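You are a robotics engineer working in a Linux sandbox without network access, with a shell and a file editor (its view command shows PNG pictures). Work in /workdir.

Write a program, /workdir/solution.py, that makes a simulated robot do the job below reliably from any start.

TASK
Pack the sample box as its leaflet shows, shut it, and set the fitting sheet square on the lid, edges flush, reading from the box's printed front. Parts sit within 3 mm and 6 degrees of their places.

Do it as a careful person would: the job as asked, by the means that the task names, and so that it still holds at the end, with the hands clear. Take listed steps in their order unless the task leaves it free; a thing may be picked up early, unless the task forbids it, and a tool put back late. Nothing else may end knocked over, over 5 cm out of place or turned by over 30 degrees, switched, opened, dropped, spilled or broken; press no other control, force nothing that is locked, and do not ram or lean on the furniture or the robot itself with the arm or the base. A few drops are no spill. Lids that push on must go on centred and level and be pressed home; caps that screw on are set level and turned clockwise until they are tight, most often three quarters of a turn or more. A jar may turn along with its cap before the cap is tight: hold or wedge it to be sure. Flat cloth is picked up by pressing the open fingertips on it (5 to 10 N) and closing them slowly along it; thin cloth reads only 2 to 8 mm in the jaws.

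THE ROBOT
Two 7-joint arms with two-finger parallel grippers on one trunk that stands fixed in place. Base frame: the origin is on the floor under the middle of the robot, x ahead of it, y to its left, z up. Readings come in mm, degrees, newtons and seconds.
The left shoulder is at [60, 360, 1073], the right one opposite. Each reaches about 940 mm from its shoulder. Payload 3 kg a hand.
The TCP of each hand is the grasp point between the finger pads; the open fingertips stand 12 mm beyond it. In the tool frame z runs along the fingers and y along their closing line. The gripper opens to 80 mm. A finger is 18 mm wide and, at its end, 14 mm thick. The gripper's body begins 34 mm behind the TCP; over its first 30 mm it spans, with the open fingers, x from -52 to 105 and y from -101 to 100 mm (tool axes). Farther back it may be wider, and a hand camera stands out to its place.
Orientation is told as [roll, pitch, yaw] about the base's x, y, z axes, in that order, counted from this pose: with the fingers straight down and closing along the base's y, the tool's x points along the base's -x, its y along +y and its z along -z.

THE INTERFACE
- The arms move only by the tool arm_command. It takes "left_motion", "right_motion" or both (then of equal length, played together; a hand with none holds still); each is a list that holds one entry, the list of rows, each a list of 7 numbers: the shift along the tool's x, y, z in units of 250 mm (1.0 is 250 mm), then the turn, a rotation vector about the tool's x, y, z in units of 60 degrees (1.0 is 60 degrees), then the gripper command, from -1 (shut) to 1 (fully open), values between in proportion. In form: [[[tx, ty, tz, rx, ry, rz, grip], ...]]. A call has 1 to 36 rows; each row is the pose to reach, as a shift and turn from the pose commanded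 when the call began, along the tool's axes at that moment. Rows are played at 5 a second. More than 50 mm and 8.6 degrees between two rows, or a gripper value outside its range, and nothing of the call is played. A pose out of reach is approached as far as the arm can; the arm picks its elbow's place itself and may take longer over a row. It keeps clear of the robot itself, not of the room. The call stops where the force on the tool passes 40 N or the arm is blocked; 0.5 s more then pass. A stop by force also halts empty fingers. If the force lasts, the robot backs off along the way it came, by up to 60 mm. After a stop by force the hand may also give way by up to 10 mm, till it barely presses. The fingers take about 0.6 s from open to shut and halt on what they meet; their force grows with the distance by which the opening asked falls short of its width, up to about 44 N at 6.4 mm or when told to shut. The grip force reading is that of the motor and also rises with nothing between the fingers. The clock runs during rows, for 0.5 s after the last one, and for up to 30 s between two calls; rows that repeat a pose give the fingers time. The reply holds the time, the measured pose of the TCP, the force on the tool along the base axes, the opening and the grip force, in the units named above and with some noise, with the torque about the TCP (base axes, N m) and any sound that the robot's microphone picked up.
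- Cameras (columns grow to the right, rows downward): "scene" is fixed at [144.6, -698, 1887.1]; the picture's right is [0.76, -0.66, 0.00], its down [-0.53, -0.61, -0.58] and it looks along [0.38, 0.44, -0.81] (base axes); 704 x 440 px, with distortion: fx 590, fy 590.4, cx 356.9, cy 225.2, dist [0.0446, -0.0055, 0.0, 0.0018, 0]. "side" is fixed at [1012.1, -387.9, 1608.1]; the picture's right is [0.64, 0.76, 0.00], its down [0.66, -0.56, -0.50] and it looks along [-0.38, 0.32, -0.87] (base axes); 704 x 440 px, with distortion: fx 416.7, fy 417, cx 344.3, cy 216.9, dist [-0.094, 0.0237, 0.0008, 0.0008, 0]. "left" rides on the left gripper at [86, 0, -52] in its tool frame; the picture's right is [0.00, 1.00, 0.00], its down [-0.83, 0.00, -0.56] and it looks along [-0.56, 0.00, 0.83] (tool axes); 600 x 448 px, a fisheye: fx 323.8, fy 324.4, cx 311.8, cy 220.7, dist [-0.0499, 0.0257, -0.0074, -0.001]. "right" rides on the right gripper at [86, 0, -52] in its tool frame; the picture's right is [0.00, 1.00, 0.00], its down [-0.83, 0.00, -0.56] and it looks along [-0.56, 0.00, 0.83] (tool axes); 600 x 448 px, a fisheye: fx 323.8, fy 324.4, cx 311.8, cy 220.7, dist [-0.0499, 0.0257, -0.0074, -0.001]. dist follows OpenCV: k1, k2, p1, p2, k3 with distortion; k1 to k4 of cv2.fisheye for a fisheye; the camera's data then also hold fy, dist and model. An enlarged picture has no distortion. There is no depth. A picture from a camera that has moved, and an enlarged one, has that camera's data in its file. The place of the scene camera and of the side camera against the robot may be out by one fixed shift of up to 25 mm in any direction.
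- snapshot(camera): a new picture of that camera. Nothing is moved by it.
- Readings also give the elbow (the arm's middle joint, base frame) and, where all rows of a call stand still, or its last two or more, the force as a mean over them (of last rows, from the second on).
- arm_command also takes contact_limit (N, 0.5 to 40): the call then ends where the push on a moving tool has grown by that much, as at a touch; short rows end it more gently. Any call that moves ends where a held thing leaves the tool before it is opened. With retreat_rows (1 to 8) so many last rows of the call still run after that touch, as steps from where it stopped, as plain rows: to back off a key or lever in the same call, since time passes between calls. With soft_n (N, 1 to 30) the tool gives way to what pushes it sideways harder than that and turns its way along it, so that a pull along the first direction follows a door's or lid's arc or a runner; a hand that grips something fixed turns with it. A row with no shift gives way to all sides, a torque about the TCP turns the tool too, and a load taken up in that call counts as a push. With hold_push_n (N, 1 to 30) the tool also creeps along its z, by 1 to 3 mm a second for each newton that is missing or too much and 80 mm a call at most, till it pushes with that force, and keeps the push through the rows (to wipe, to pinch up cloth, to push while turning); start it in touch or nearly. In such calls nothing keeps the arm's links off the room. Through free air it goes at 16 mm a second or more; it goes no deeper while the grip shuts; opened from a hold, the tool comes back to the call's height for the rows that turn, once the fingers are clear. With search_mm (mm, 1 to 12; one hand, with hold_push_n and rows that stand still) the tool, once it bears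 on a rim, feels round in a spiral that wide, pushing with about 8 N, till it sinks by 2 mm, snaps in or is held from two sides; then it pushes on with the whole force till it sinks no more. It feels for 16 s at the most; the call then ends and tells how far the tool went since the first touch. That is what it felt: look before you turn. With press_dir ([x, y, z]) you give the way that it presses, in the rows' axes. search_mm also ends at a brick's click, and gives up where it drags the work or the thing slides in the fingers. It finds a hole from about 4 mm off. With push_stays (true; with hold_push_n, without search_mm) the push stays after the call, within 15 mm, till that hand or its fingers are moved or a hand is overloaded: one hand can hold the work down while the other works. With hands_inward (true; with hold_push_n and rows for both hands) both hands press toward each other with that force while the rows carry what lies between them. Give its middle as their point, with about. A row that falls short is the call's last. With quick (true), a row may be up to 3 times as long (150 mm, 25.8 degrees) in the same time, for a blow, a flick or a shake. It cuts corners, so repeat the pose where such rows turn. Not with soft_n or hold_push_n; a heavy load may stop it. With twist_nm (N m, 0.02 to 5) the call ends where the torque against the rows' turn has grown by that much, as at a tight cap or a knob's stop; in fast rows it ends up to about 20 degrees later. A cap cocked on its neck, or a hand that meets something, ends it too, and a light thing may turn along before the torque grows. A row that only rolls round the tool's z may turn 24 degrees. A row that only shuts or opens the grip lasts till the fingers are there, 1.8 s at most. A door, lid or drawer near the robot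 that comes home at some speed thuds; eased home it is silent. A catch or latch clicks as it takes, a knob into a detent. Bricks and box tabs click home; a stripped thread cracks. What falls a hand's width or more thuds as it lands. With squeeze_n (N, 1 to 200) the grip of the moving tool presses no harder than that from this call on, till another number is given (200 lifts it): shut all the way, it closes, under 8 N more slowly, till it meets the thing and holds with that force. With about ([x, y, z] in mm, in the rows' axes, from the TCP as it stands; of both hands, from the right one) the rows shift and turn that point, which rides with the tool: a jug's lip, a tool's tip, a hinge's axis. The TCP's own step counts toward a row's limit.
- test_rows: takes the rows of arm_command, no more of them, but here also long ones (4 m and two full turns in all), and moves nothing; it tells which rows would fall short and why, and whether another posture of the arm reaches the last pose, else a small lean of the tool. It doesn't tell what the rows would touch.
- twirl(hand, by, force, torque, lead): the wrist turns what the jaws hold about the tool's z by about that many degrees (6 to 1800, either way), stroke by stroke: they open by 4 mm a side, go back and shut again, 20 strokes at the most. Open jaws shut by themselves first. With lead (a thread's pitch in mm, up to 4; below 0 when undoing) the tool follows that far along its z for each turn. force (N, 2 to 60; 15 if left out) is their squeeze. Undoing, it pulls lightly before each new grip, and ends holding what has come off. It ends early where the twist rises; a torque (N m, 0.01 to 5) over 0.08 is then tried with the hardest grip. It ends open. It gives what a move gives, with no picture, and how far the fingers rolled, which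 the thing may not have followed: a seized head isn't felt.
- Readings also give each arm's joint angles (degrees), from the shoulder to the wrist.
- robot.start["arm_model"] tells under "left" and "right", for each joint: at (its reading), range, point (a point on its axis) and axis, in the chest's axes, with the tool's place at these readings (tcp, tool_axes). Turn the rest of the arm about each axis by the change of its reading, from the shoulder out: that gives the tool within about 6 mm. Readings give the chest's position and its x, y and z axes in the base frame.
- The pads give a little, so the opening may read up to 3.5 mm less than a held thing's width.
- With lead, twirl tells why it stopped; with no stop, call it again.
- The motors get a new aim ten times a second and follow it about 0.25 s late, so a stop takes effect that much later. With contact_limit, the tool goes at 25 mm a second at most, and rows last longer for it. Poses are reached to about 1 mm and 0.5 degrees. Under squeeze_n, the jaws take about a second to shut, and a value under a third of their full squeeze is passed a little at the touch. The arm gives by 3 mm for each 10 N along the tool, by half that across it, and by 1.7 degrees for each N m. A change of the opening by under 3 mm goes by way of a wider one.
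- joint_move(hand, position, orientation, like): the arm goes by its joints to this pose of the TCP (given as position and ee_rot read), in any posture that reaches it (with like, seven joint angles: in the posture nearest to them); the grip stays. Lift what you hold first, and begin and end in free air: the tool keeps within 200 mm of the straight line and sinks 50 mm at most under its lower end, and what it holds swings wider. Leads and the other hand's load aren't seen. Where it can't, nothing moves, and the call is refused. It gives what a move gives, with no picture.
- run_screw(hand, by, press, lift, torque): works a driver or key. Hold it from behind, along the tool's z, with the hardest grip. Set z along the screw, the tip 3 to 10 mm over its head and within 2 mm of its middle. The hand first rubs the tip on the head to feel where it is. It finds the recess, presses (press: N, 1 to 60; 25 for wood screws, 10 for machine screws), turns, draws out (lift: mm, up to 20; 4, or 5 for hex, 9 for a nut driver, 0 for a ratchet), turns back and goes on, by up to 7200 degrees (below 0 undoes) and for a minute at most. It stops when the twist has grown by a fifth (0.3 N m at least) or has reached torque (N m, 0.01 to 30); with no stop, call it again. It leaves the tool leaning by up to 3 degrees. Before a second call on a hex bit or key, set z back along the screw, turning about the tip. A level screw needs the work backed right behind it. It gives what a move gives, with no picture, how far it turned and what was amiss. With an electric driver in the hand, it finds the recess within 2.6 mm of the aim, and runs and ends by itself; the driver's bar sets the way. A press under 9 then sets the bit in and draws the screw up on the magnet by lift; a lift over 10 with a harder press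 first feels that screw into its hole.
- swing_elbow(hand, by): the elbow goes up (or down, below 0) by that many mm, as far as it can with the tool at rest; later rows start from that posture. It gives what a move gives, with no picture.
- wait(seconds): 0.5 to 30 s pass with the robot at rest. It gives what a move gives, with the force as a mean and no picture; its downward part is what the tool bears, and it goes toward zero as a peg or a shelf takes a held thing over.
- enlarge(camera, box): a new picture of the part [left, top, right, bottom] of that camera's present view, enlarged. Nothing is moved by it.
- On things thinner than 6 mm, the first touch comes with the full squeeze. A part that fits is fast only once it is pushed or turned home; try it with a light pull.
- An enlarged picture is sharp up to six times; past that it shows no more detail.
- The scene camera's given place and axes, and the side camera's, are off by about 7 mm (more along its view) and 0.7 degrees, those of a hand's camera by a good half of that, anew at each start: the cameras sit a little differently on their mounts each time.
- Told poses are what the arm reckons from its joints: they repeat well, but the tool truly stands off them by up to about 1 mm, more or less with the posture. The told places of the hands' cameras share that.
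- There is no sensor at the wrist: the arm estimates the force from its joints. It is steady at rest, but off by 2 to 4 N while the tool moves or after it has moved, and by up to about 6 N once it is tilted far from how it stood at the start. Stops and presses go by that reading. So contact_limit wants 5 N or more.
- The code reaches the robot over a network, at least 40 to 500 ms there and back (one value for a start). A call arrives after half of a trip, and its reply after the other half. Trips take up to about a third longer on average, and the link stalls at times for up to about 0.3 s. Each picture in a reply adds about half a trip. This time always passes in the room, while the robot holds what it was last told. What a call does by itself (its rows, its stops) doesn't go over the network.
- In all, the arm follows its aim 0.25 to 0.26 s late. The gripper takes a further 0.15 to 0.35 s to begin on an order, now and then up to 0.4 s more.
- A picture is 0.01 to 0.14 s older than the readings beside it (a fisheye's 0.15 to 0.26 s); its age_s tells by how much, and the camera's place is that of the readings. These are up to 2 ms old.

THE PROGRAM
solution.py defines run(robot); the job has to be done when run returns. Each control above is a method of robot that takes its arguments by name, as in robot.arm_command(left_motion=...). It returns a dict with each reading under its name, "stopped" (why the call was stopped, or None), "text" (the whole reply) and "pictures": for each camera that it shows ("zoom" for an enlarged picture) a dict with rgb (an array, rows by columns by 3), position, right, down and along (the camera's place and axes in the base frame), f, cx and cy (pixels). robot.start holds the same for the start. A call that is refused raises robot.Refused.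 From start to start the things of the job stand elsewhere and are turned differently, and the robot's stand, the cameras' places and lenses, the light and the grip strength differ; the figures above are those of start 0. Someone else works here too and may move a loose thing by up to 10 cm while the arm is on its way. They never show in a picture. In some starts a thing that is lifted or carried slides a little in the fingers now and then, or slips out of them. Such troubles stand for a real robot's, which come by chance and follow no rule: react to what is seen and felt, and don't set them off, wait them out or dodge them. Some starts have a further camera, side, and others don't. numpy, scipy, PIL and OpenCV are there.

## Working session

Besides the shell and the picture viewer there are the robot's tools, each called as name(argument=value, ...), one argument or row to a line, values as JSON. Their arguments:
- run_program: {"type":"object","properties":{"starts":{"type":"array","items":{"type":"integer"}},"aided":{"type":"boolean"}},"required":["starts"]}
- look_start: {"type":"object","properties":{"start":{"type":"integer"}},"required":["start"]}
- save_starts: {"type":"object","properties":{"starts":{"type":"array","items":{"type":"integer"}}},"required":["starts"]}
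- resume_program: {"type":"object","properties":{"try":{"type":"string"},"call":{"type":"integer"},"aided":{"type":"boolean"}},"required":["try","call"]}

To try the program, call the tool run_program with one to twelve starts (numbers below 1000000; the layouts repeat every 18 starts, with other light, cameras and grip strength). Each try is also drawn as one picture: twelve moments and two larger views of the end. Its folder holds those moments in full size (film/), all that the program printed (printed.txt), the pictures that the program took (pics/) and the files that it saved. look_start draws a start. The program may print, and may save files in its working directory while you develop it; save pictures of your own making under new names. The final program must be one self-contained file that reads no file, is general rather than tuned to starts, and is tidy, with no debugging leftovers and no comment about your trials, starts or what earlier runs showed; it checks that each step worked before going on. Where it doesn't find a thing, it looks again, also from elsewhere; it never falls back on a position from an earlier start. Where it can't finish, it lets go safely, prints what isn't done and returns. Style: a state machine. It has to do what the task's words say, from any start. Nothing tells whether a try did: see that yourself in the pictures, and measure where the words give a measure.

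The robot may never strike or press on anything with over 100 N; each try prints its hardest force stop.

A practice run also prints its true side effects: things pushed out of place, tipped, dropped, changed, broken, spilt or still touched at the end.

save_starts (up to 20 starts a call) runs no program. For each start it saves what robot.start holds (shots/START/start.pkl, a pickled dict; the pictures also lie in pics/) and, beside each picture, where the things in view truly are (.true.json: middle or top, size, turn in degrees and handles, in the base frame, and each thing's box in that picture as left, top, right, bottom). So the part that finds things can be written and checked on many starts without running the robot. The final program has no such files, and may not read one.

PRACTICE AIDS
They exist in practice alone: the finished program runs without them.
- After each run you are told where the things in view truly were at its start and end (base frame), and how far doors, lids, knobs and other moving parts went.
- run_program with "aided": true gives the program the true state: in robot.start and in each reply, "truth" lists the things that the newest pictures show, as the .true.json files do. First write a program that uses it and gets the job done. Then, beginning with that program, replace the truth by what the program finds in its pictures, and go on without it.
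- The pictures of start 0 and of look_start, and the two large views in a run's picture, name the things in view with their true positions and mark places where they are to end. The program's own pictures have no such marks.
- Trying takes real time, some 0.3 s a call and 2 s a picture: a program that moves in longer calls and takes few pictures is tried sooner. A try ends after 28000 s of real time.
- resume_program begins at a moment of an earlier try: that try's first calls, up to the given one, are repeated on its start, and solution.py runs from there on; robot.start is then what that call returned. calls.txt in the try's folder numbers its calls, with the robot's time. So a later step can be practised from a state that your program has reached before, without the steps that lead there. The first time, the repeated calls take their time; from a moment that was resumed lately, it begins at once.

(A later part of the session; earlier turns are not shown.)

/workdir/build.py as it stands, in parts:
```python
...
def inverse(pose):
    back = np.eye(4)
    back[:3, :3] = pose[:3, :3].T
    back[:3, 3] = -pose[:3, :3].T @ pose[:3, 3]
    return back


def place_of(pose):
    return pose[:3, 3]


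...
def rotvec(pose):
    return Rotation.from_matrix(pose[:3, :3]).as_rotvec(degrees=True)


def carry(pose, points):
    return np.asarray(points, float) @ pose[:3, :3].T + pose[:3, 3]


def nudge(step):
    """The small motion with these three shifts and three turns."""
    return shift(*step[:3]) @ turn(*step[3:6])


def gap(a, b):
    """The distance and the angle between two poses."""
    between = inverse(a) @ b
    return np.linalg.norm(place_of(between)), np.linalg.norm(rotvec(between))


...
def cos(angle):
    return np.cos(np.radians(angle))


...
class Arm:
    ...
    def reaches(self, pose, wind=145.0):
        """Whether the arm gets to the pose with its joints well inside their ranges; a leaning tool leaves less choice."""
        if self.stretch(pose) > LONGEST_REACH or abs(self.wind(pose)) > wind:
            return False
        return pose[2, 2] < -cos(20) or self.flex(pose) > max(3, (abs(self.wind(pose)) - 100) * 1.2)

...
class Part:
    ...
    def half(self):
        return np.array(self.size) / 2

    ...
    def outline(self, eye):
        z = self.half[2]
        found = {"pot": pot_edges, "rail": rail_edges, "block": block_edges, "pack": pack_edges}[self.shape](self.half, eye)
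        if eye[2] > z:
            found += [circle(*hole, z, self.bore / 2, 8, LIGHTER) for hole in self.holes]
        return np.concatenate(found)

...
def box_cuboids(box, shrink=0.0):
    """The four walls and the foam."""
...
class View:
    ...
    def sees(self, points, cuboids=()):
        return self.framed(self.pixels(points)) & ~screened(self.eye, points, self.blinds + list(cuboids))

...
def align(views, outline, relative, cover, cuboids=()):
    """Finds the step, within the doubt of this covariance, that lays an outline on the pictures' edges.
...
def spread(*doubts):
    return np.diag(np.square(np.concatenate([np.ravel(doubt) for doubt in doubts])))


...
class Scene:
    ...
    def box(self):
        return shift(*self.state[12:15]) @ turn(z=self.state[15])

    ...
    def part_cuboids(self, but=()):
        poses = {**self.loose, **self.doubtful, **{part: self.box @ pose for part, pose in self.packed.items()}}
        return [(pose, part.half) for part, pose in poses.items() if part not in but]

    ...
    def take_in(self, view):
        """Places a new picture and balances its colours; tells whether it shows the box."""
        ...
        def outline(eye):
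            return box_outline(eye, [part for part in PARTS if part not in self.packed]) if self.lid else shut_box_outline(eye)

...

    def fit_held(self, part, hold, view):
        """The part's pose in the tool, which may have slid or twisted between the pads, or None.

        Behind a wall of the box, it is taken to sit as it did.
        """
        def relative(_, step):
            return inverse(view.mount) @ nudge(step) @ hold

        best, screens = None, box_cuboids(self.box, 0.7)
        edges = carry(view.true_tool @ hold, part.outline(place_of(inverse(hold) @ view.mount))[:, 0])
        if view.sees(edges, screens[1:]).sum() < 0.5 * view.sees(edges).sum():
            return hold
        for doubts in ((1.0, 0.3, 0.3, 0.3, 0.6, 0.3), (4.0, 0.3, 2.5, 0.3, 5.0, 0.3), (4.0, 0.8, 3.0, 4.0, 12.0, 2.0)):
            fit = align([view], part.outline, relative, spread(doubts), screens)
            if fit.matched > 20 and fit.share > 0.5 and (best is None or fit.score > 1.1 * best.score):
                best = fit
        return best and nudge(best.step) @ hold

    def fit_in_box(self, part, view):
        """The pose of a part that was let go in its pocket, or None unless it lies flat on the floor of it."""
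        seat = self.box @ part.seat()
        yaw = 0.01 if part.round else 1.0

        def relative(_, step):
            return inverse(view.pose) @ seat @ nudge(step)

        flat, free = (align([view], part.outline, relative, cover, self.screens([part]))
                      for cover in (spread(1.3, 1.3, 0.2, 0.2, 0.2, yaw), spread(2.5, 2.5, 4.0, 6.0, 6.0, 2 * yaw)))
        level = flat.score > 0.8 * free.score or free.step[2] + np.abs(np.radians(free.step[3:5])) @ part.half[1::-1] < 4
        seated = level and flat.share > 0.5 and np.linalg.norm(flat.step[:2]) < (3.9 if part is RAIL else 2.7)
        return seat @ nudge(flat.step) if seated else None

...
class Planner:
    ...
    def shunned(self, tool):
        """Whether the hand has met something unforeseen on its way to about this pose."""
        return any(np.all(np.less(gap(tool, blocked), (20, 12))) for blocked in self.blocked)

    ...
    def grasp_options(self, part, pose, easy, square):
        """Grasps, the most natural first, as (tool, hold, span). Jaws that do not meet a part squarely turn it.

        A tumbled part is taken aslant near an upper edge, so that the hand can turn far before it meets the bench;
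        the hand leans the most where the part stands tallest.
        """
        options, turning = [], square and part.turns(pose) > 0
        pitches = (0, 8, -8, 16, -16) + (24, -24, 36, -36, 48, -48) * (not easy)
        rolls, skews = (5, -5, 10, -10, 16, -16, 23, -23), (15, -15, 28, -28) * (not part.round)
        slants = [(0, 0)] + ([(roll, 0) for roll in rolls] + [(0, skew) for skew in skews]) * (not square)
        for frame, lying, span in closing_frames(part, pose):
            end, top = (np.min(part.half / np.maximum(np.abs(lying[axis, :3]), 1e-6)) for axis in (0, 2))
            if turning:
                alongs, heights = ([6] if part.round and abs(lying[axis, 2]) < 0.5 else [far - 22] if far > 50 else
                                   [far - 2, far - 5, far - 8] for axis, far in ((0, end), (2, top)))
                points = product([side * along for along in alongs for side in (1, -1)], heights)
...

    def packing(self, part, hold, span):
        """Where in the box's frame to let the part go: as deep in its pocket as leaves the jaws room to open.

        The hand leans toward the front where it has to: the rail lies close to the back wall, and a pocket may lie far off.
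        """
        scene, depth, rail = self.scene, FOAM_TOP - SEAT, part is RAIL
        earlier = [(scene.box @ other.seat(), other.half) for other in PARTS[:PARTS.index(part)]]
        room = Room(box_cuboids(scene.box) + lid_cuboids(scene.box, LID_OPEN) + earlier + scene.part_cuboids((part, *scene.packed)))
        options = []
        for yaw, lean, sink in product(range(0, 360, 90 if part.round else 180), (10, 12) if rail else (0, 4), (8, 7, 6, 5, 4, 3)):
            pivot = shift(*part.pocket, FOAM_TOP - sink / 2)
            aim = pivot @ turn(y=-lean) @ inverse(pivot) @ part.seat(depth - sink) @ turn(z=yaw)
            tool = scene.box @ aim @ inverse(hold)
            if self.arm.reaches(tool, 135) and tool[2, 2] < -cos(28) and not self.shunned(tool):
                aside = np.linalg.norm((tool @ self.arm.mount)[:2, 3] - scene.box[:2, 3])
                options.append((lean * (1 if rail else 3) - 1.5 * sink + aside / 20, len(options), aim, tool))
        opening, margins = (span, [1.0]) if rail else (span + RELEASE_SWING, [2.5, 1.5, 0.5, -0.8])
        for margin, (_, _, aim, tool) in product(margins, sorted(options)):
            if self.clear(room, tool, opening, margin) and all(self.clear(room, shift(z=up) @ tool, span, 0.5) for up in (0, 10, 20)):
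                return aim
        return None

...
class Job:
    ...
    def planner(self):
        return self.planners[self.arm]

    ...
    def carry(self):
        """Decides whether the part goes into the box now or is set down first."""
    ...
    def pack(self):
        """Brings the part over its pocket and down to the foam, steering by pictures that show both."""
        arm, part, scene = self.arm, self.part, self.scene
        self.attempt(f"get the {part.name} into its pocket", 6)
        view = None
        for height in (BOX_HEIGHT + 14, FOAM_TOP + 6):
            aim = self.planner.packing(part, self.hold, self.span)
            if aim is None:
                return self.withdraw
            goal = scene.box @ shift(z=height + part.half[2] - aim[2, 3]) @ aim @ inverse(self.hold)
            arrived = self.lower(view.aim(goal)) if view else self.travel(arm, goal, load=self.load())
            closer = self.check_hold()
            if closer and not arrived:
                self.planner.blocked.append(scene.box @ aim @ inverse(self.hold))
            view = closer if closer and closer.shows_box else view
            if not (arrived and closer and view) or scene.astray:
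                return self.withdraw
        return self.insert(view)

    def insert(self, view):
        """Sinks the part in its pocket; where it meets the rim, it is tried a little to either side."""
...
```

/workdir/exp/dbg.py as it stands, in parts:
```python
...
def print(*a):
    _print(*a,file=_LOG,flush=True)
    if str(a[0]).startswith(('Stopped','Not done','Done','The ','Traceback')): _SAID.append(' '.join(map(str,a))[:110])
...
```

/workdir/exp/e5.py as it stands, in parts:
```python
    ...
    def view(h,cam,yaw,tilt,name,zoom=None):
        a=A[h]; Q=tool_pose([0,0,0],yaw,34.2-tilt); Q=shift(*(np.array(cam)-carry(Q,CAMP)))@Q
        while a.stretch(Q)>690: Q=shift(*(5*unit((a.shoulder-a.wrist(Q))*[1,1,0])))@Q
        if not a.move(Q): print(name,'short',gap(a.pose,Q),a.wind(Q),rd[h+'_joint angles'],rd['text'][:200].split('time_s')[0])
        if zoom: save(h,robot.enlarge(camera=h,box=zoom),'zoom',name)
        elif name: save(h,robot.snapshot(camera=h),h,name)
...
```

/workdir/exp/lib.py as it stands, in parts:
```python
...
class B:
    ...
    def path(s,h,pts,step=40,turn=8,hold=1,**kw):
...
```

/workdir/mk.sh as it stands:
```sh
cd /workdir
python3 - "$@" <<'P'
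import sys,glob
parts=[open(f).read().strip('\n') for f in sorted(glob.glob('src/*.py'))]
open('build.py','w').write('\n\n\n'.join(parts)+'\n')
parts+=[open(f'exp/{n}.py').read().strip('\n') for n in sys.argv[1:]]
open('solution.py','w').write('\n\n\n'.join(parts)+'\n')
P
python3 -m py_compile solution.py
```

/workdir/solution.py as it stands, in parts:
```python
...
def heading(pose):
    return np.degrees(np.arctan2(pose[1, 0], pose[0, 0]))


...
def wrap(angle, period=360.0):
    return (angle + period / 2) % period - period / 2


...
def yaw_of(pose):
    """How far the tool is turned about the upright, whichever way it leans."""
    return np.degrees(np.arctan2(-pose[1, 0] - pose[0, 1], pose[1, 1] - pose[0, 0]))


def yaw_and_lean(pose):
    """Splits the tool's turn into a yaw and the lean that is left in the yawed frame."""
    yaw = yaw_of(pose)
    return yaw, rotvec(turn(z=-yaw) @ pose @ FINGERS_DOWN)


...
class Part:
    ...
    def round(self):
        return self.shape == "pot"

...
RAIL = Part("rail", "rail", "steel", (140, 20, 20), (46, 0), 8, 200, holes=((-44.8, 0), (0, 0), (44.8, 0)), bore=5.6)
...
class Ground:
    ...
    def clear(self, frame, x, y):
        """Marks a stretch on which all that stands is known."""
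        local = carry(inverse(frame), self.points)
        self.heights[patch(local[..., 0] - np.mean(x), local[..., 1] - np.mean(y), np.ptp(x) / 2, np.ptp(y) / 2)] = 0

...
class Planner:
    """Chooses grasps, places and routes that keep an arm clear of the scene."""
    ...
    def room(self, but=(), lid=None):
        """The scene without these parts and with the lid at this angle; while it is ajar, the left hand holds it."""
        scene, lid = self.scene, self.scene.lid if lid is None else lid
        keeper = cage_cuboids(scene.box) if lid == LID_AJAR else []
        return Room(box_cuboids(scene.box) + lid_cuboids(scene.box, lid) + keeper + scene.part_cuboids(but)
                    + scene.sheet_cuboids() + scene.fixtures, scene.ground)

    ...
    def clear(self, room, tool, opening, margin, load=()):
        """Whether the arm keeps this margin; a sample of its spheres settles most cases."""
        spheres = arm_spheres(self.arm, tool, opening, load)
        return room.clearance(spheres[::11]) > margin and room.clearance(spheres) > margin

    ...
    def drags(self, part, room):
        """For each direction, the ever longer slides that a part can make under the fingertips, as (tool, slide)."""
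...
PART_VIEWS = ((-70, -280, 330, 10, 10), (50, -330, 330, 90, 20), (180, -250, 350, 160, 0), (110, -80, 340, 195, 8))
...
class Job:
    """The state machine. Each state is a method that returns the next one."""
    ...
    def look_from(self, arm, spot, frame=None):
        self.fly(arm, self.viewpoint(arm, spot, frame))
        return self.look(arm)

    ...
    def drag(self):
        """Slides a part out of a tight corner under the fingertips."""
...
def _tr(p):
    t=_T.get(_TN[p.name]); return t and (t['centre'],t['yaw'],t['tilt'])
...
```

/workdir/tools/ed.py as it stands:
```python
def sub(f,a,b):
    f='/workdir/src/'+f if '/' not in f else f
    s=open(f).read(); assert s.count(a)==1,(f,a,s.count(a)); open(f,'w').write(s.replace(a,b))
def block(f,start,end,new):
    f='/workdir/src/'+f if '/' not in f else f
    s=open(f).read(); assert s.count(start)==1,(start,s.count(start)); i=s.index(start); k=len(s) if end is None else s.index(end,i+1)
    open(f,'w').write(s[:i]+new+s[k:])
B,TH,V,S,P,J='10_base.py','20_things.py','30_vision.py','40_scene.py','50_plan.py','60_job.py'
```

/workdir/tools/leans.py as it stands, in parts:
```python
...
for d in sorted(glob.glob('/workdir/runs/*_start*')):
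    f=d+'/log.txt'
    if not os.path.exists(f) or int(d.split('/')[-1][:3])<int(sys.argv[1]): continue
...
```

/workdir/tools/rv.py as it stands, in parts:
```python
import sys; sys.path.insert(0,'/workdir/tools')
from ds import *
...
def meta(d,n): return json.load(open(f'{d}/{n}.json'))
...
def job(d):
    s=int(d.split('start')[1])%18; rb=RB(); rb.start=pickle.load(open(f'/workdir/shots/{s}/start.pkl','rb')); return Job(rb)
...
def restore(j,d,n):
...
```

```bash
cd /workdir && cat > /tmp/e1.py <<'E'
import sys; sys.path.insert(0,'/workdir/tools')
from ed import *
block(S,"    def fit_held(self, part, hold, view):","    def fit_in_box(self",'''    def fit_held(self, part, hold, view):
        """The part's pose in the tool, which may have slid or twisted between the pads, or None.

        With its foot hidden, only a small change can be told; with most of it hidden, it is taken to sit as it did.
        """
        def relative(_, step):
            return inverse(view.mount) @ nudge(step) @ hold

        def hidden(points):
            return view.sees(points, screens[1:]).sum() < 0.5 * view.sees(points).sum()

        best, screens, pose = None, box_cuboids(self.box, 0.7) + self.part_cuboids(self.loose), view.true_tool @ hold
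        edges = carry(pose, part.outline(place_of(inverse(hold) @ view.mount))[:, 0])
        if hidden(edges):
            return hold
        changes = (1.0, 0.3, 0.3, 0.3, 0.6, 0.3), (4.0, 0.3, 2.5, 0.3, 5.0, 0.3), (4.0, 0.8, 3.0, 4.0, 12.0, 2.0)
        for doubts in changes[:1] if hidden(edges[edges[:, 2] < pose[2, 3] - part.half[2] + 6]) else changes:
            fit = align([view], part.outline, relative, spread(doubts), screens)
            if fit.matched > 20 and fit.share > 0.5 and (best is None or fit.score > 1.1 * best.score):
                best = fit
        return best and nudge(best.step) @ hold

''')
sub(P,"pitches = (0, 8, -8, 16, -16) + (24, -24, 36, -36, 48, -48) * (not easy)","pitches = (0, 8, -8, 16) + (-16, 24, -24, 36, -36, 48, -48) * (not easy)")
sub(P,"    def packing(self, part, hold, span):","    def packing(self, part, hold, span, steady=False):")
sub(P,"""        The hand leans toward the front where it has to: the rail lies close to the back wall, and a pocket may lie far off.
""","""        The hand leans toward the front where it has to: the rail lies close to the back wall, and a pocket may lie far off.
        A steady hand keeps the way that it faces now.
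""")
sub(P,"""            if self.arm.reaches(tool, 135) and tool[2, 2] < -cos(28) and not self.shunned(tool):
""","""            turned = steady and gap(tool, self.arm.pose)[1] > 40
            if self.arm.reaches(tool, 135) and tool[2, 2] < -cos(28) and not turned and not self.shunned(tool):
""")
sub(J,"""            aim = self.planner.packing(part, self.hold, self.span)
            if aim is None:
                return self.withdraw""","""            aim = self.planner.packing(part, self.hold, self.span, steady=view is not None)
            if aim is None:
                return self.withdraw""")
sub(J,"""            aim = self.planner.packing(part, self.hold, self.span)
            if aim is None:
                break""","""            aim = self.planner.packing(part, self.hold, self.span, steady=True)
            if aim is None:
                break""")
E
cp build.py /tmp/build_old.py; python3 /tmp/e1.py; sh mk.sh dbg; cat > tools/t_held.py <<'E'
import sys; sys.path.insert(0,'/workdir/tools')
from rv import *
import re
n=0; C=Counter()
for d in sorted(sum((glob.glob(f'/workdir/runs/{a}*') for a in sys.argv[1:]),[])):
    j=job(d); sc=j.scene
    for l in open(d+'/log.txt'):
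        m=re.match(r'\s+(v\d+) held w \S+ d (.*?)( in box.*)?$',l.rstrip())
        if not m or not os.path.exists(f'{d}/{m[1]}.json'): continue
        mm=meta(d,m[1]); 
        if mm['tool'][2][3]>830: continue
        v,mm=restore(j,d,m[1]); sc.take_in(v); r=sc.fit_held(j.part,j.hold,v)
        old=None if 'None' in m[2] else np.array(re.sub(r'[\[\]]',' ',m[2]).split(),float)
        new=None if r is None else np.r_[place_of(r@inverse(j.hold)),rotvec(r@inverse(j.hold))]
        C['n']+=1; C['kept']+=r is j.hold
        if (old is None)!=(new is None) or old is not None and np.abs(old-new).max()>0.9: print(d[-14:],m[1],j.part.name,old,new,flush=True)
print(C)
E
export OMP_NUM_THREADS=1; python3 tools/t_held.py 054 045 > /tmp/o1 & python3 tools/t_held.py 046 052 > /tmp/o2; wait; cat /tmp/o1 /tmp/o2
```

```text
ns/045_start73 v130 large block [-1.12  0.    1.04  0.01  7.67  0.05] None
ns/045_start79 v198 white pot [ 0.31  0.08 -0.64 -0.03  3.43  0.01] [ 1.59 -0.24 -1.46  0.13  3.73 -0.03]
s/054_start103 v256 yellow pot [-3.96 -0.   -2.8  -0.03  4.15  0.01] [ 0.11  0.    0.03 -0.02  0.12  0.01]
s/054_start103 v265 yellow pot [-2.05  0.   -1.37  0.09  5.41 -0.05] [ 0.1   0.03  0.02  0.01  0.11 -0.  ]
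s/054_start103 v272 yellow pot [-4.77 -0.9   2.89 -0.15 -0.44 -0.47] [-0.04 -0.13  0.02  0.02  0.05 -0.02]
s/054_start103 v276 yellow pot [-3.93 -0.   -2.75 -0.04  4.18  0.02] [ 0.05  0.01  0.03 -0.02  0.05  0.01]
s/054_start103 v285 yellow pot [-2.38  0.   -1.59  0.04  5.24 -0.02] [-0.01  0.03 -0.    0.01 -0.27 -0.  ]
s/054_start103 v297 yellow pot [-3.97  0.   -2.76  0.03  4.24 -0.02] [ 0.04  0.01  0.02  0.02  0.08 -0.01]
s/054_start103 v306 yellow pot [-2.53 -0.   -1.69  0.02  5.17 -0.01] [-0.06  0.02 -0.01  0.01 -0.25 -0.01]
Counter({'n': 319, 'kept': 2})
ns/046_start85 v259 yellow pot [-2.48  0.01 -1.18 -0.03  6.49  0.01] [ 0.04 -0.01  0.03 -0.02  0.23  0.01]
s/052_start103 v256 yellow pot [-2.26 -0.04 -0.06  0.01  5.64 -0.  ] [ 0.03 -0.05  0.03 -0.    0.01 -0.  ]
Counter({'n': 311, 'kept': 1})
```

```bash
cd /workdir && awk '/^#187 .*close_on/{f=1} f{print; if(/^Packed|set_aside|slipped/){exit}}' runs/045_start79/log.txt | cut -c1-140; rm -f /tmp/a.png; python3 - <<'E'
import sys; sys.path.insert(0,'/workdir/tools')
from rv import *
T=[]
for r,ns in (('045_start79',('v195','v198')),('045_start73',('v122','v124','v127','v130'))):
    d='/workdir/runs/'+r
    for n in ns:
        if os.path.exists(f'{d}/{n}.png'): T.append(cv2.resize(cv2.imread(f'{d}/{n}.png')[150:420,130:490],None,fx=1.5,fy=1.5))
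while len(T)<6: T.append(T[0]*0)
cv2.imwrite('/tmp/a.png',np.vstack([np.hstack(T[:3]),np.hstack(T[3:])]))
E
```

```text
#187 t=380 close_on  -88 [  0. -16.   0.] jaws 35.0 out [0. 0. 1.]
   grip 25.1
   v195 no box
   v195 held w 25.1 d [ 0.62 -0.2  -1.4 ] [ 0.03 -2.09 -0.  ] 
#195 t=393 pack white pot r
   v198 held w 25.1 d [ 0.31  0.08 -0.64] [-0.03  3.43  0.01] in box [-0.76 -0.53 48.06] [-2.49  2.77 90.21]
   v201 held w 25.1 d [0.11 0.04 0.61] [-0.03 -3.38  0.01] in box [ 0.47  1.55 14.87] [ 2.84 -2.79 89.7 ]
   v204 held w 25.1 d [-0.01 -0.03  0.  ] [-0.01  0.06  0.  ] in box [-0.05 -0.39  1.28] [ 0.05  0.43 90.24]
   v208 pocket True [-0.17 -0.55  0.01] [ 0.04 -0.   -0.  ]
Packed the white pot.
```

View /tmp/a.png

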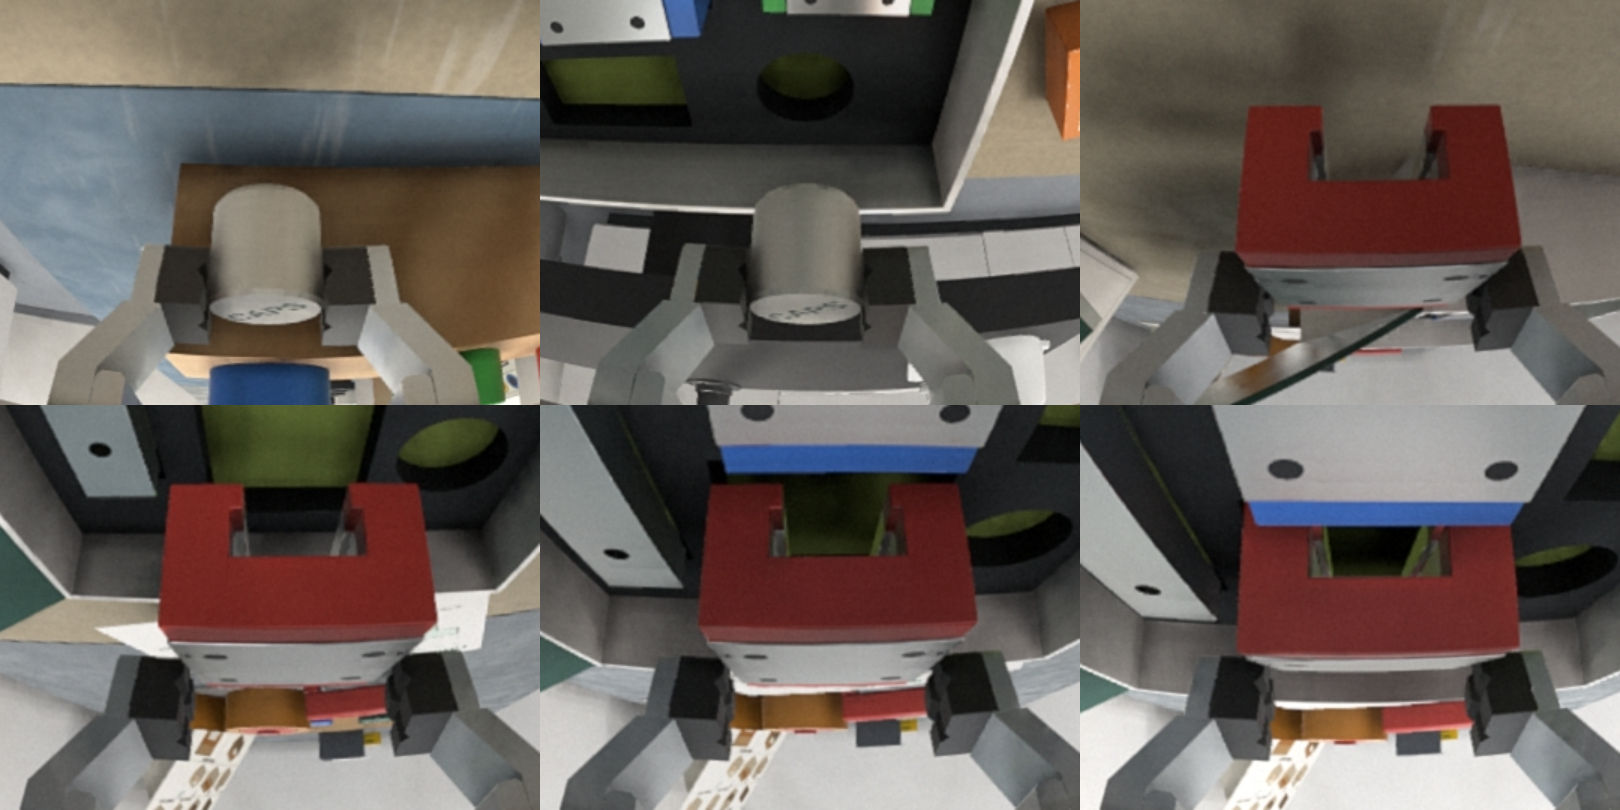

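```bash
cd /workdir && cat mk.sh && cat > exp/forcedrag.py <<'E'
_presses=Planner.presses
def _choose(j):
    sc=j.scene
    if sc.doubtful: return j.examine
    if not _PITCH or RAIL not in sc.loose: return None
    pitch=_PITCH.pop(0); j.part=RAIL; j.arm=j.right; pl=j.planner; pose=sc.loose[RAIL]
    Planner.presses=lambda s,p,q,r: [t for t in _presses(s,p,q,r) if abs(yaw_and_lean(t)[1][1]-pitch)<1][-1:]
    runs=[r[:6] for r in pl.drags(RAIL,pl.room([RAIL])) if len(r)>=6]
    if not runs: print('none',pitch); return j.choose
    d=runs[len(_PITCH)*5%len(runs)][-1]; pl.dragging=lambda *a: d; j.attempts.clear()
    t0=_tr(RAIL); n=j.drag(); j.look_from(j.right,PART_VIEWS[2]); t1=_tr(RAIL)
    print('The drag',pitch,round(yaw_of(d[0])),carry(inverse(pose),carry(d[0],(0,0,12))).round(),'asked',place_of(d[1])[:2].round(),'got',np.subtract(t1[0],place_of(pose))[:2].round(),round(wrap(t1[1]-heading(pose),180)),t1[2])
    return j.choose
_PITCH=[30,45,-22,38,-30]
Job.choose=_choose
E
sh mk.sh dbg; cat exp/forcedrag.py >> solution.py
```

```text
cd /workdir
python3 - "$@" <<'P'
import sys,glob
parts=[open(f).read().strip('\n') for f in sorted(glob.glob('src/*.py'))]
open('build.py','w').write('\n\n\n'.join(parts)+'\n')
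parts+=[open(f'exp/{n}.py').read().strip('\n') for n in sys.argv[1:]]
open('solution.py','w').write('\n\n\n'.join(parts)+'\n')
P
python3 -m py_compile solution.py
```

run_program(
  starts=[7,6],
  aided=true,
)

```text
start 7: the program ran to its end; ended at 136 s after 64 calls; force stops 0; side effects: none; picture: runs/055_start7/film.png
truly, at the start (base frame, mm): white sample box middle [576.0, -79.0, 759.0], turned -88.0 degrees; sample rail middle [842.0, -341.0, 740.0], turned -137.0 degrees; large show block middle [758.0, -136.0, 743.0], turned 132.0 degrees; medium show block middle [497.0, -338.0, 741.0], turned 147.0 degrees; small show block middle [730.0, -273.0, 740.0], turned -91.0 degrees; yellow grease pot middle [647.0, -291.0, 744.0], turned 23.0 degrees; white cap pot middle [570.0, -375.0, 743.0], turned 40.0 degrees; orange seal pack middle [524.0, -247.0, 742.0], turned 21.0 degrees; fitting sheet middle [726.0, 159.0, 765.0], turned -6.0 degrees; sheet rest middle [726.0, 159.0, 747.0], turned -90.0 degrees; sample box lid middle [722.0, -73.0, 827.0], turned to 150.0 degrees (shut 0.0, open 150.0); blue camera head middle [572.0, -438.0, 779.0], turned -90.0 degrees; green magnet head middle [634.0, -438.0, 781.0], turned -90.0 degrees; red probe head middle [696.0, -438.0, 775.0], turned -90.0 degrees; tool block middle [665.0, -438.0, 763.0], turned -90.0 degrees; dock post middle [645.0, -528.0, 775.0], turned -94.0 degrees
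truly, at the end (base frame, mm): white sample box middle [576.0, -79.0, 759.0], turned -88.0 degrees; sample rail middle [904.0, -342.0, 740.0], turned -138.0 degrees; large show block middle [758.0, -136.0, 743.0], turned 132.0 degrees; medium show block middle [497.0, -338.0, 741.0], turned 147.0 degrees; small show block middle [730.0, -273.0, 740.0], turned -91.0 degrees; yellow grease pot middle [647.0, -291.0, 744.0], turned 23.0 degrees; white cap pot middle [570.0, -375.0, 743.0], turned 40.0 degrees; orange seal pack middle [524.0, -247.0, 742.0], turned 21.0 degrees; fitting sheet middle [726.0, 159.0, 765.0], turned -6.0 degrees; blue camera head middle [572.0, -438.0, 779.0], turned -90.0 degrees; green magnet head middle [634.0, -438.0, 781.0], turned -90.0 degrees; red probe head middle [696.0, -438.0, 775.0], turned -90.0 degrees; dock post middle [645.0, -528.0, 775.0], turned -94.0 degrees; tool block middle [665.0, -438.0, 763.0], turned -90.0 degrees
truly, parts that move: sample box lid turns from 0 (shut) to 150 (open) degrees: 150 at the start, 150 to 150 on the way, 150 at the end
The drag 30 105 [-64.  -7.  14.] asked [60.  0.] got [60. -0.] 0 0 | The drag 38 105 [-63.  -6.  16.] asked [-60.   0.] got [-57.  -2.] -2 0 | The drag -30 -75 [-64.  -7.  14.] asked [60.  0.] got [63. -1.] -1 0 | Not done: pack the rail, pack the small block, pack the medium block, pack the large block, pack the white pot

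start 6: the program ran to its end; ended at 192 s after 89 calls; force stops 0; side effects: none; picture: runs/055_start6/film.png
truly, at the start (base frame, mm): white sample box middle [621.0, -54.0, 759.0], turned -91.0 degrees; sample rail middle [830.0, -331.0, 740.0], turned -44.0 degrees; large show block middle [637.0, -219.0, 743.0], turned 55.0 degrees; medium show block middle [777.0, -99.0, 741.0], turned -148.0 degrees; small show block middle [680.0, -318.0, 740.0], turned -113.0 degrees; yellow grease pot middle [484.0, -215.0, 744.0], turned 28.0 degrees; white cap pot middle [487.0, -339.0, 743.0], turned 72.0 degrees; orange seal pack middle [484.0, -138.0, 742.0], turned -115.0 degrees; fitting sheet middle [600.0, 154.0, 765.0], turned 1.0 degrees; blue camera head middle [572.0, -438.0, 779.0], turned -90.0 degrees; sheet rest middle [600.0, 154.0, 747.0], turned -83.0 degrees; sample box lid middle [767.0, -55.0, 827.0], turned to 150.0 degrees (shut 0.0, open 150.0); green magnet head middle [634.0, -438.0, 781.0], turned -90.0 degrees; red probe head middle [696.0, -438.0, 775.0], turned -90.0 degrees; tool block middle [665.0, -438.0, 763.0], turned -90.0 degrees; dock post middle [645.0, -528.0, 775.0], turned -94.0 degrees
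truly, at the end (base frame, mm): white sample box middle [621.0, -54.0, 759.0], turned -91.0 degrees; sample rail middle [835.0, -259.0, 740.0], turned -35.0 degrees; large show block middle [637.0, -219.0, 743.0], turned 55.0 degrees; medium show block middle [777.0, -99.0, 741.0], turned -148.0 degrees; small show block middle [680.0, -318.0, 740.0], turned -113.0 degrees; yellow grease pot middle [484.0, -215.0, 744.0], turned 28.0 degrees; white cap pot middle [487.0, -339.0, 743.0], turned 72.0 degrees; orange seal pack middle [484.0, -138.0, 742.0], turned -115.0 degrees; fitting sheet middle [600.0, 154.0, 765.0], turned 1.0 degrees; blue camera head middle [572.0, -438.0, 779.0], turned -90.0 degrees; green magnet head middle [634.0, -438.0, 781.0], turned -90.0 degrees; red probe head middle [696.0, -438.0, 775.0], turned -90.0 degrees; dock post middle [645.0, -528.0, 775.0], turned -94.0 degrees; tool block middle [665.0, -438.0, 763.0], turned -90.0 degrees
truly, parts that move: sample box lid turns from 0 (shut) to 150 (open) degrees: 150 at the start, 150 to 150 on the way, 150 at the end
The drag 30 105 [-67.   4.  14.] asked [-30.  52.] got [-29.  52.] 1 0 | The drag 45 135 [-66.   0.  16.] asked [ 46. -39.] got [ 47. -39.] 0 0 | The drag -22 -15 [-67.  -4.  13.] asked [-10.  59.] got [-9. 58.] 1 0 | The drag 38 -75 [51. -4. 16.] asked [-10. -59.] got [ -6. -56.] 5 0 | The drag -30 -15 [-67.  -3.  14.] asked [10. 59.] got [ 6. 55.] 5 0 | Not done: pack the rail, pack the small block, pack the medium block, pack the large block, pack the white pot
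```

```bash
cd /workdir && sh mk.sh dbg && cp -r src /tmp/src_c13a; export OMP_NUM_THREADS=1; nohup python3 tools/mc_move.py 1 8 1 2 3 4 5 6 > /tmp/mcB.txt 2>&1 &
```

```text
(no output)
```

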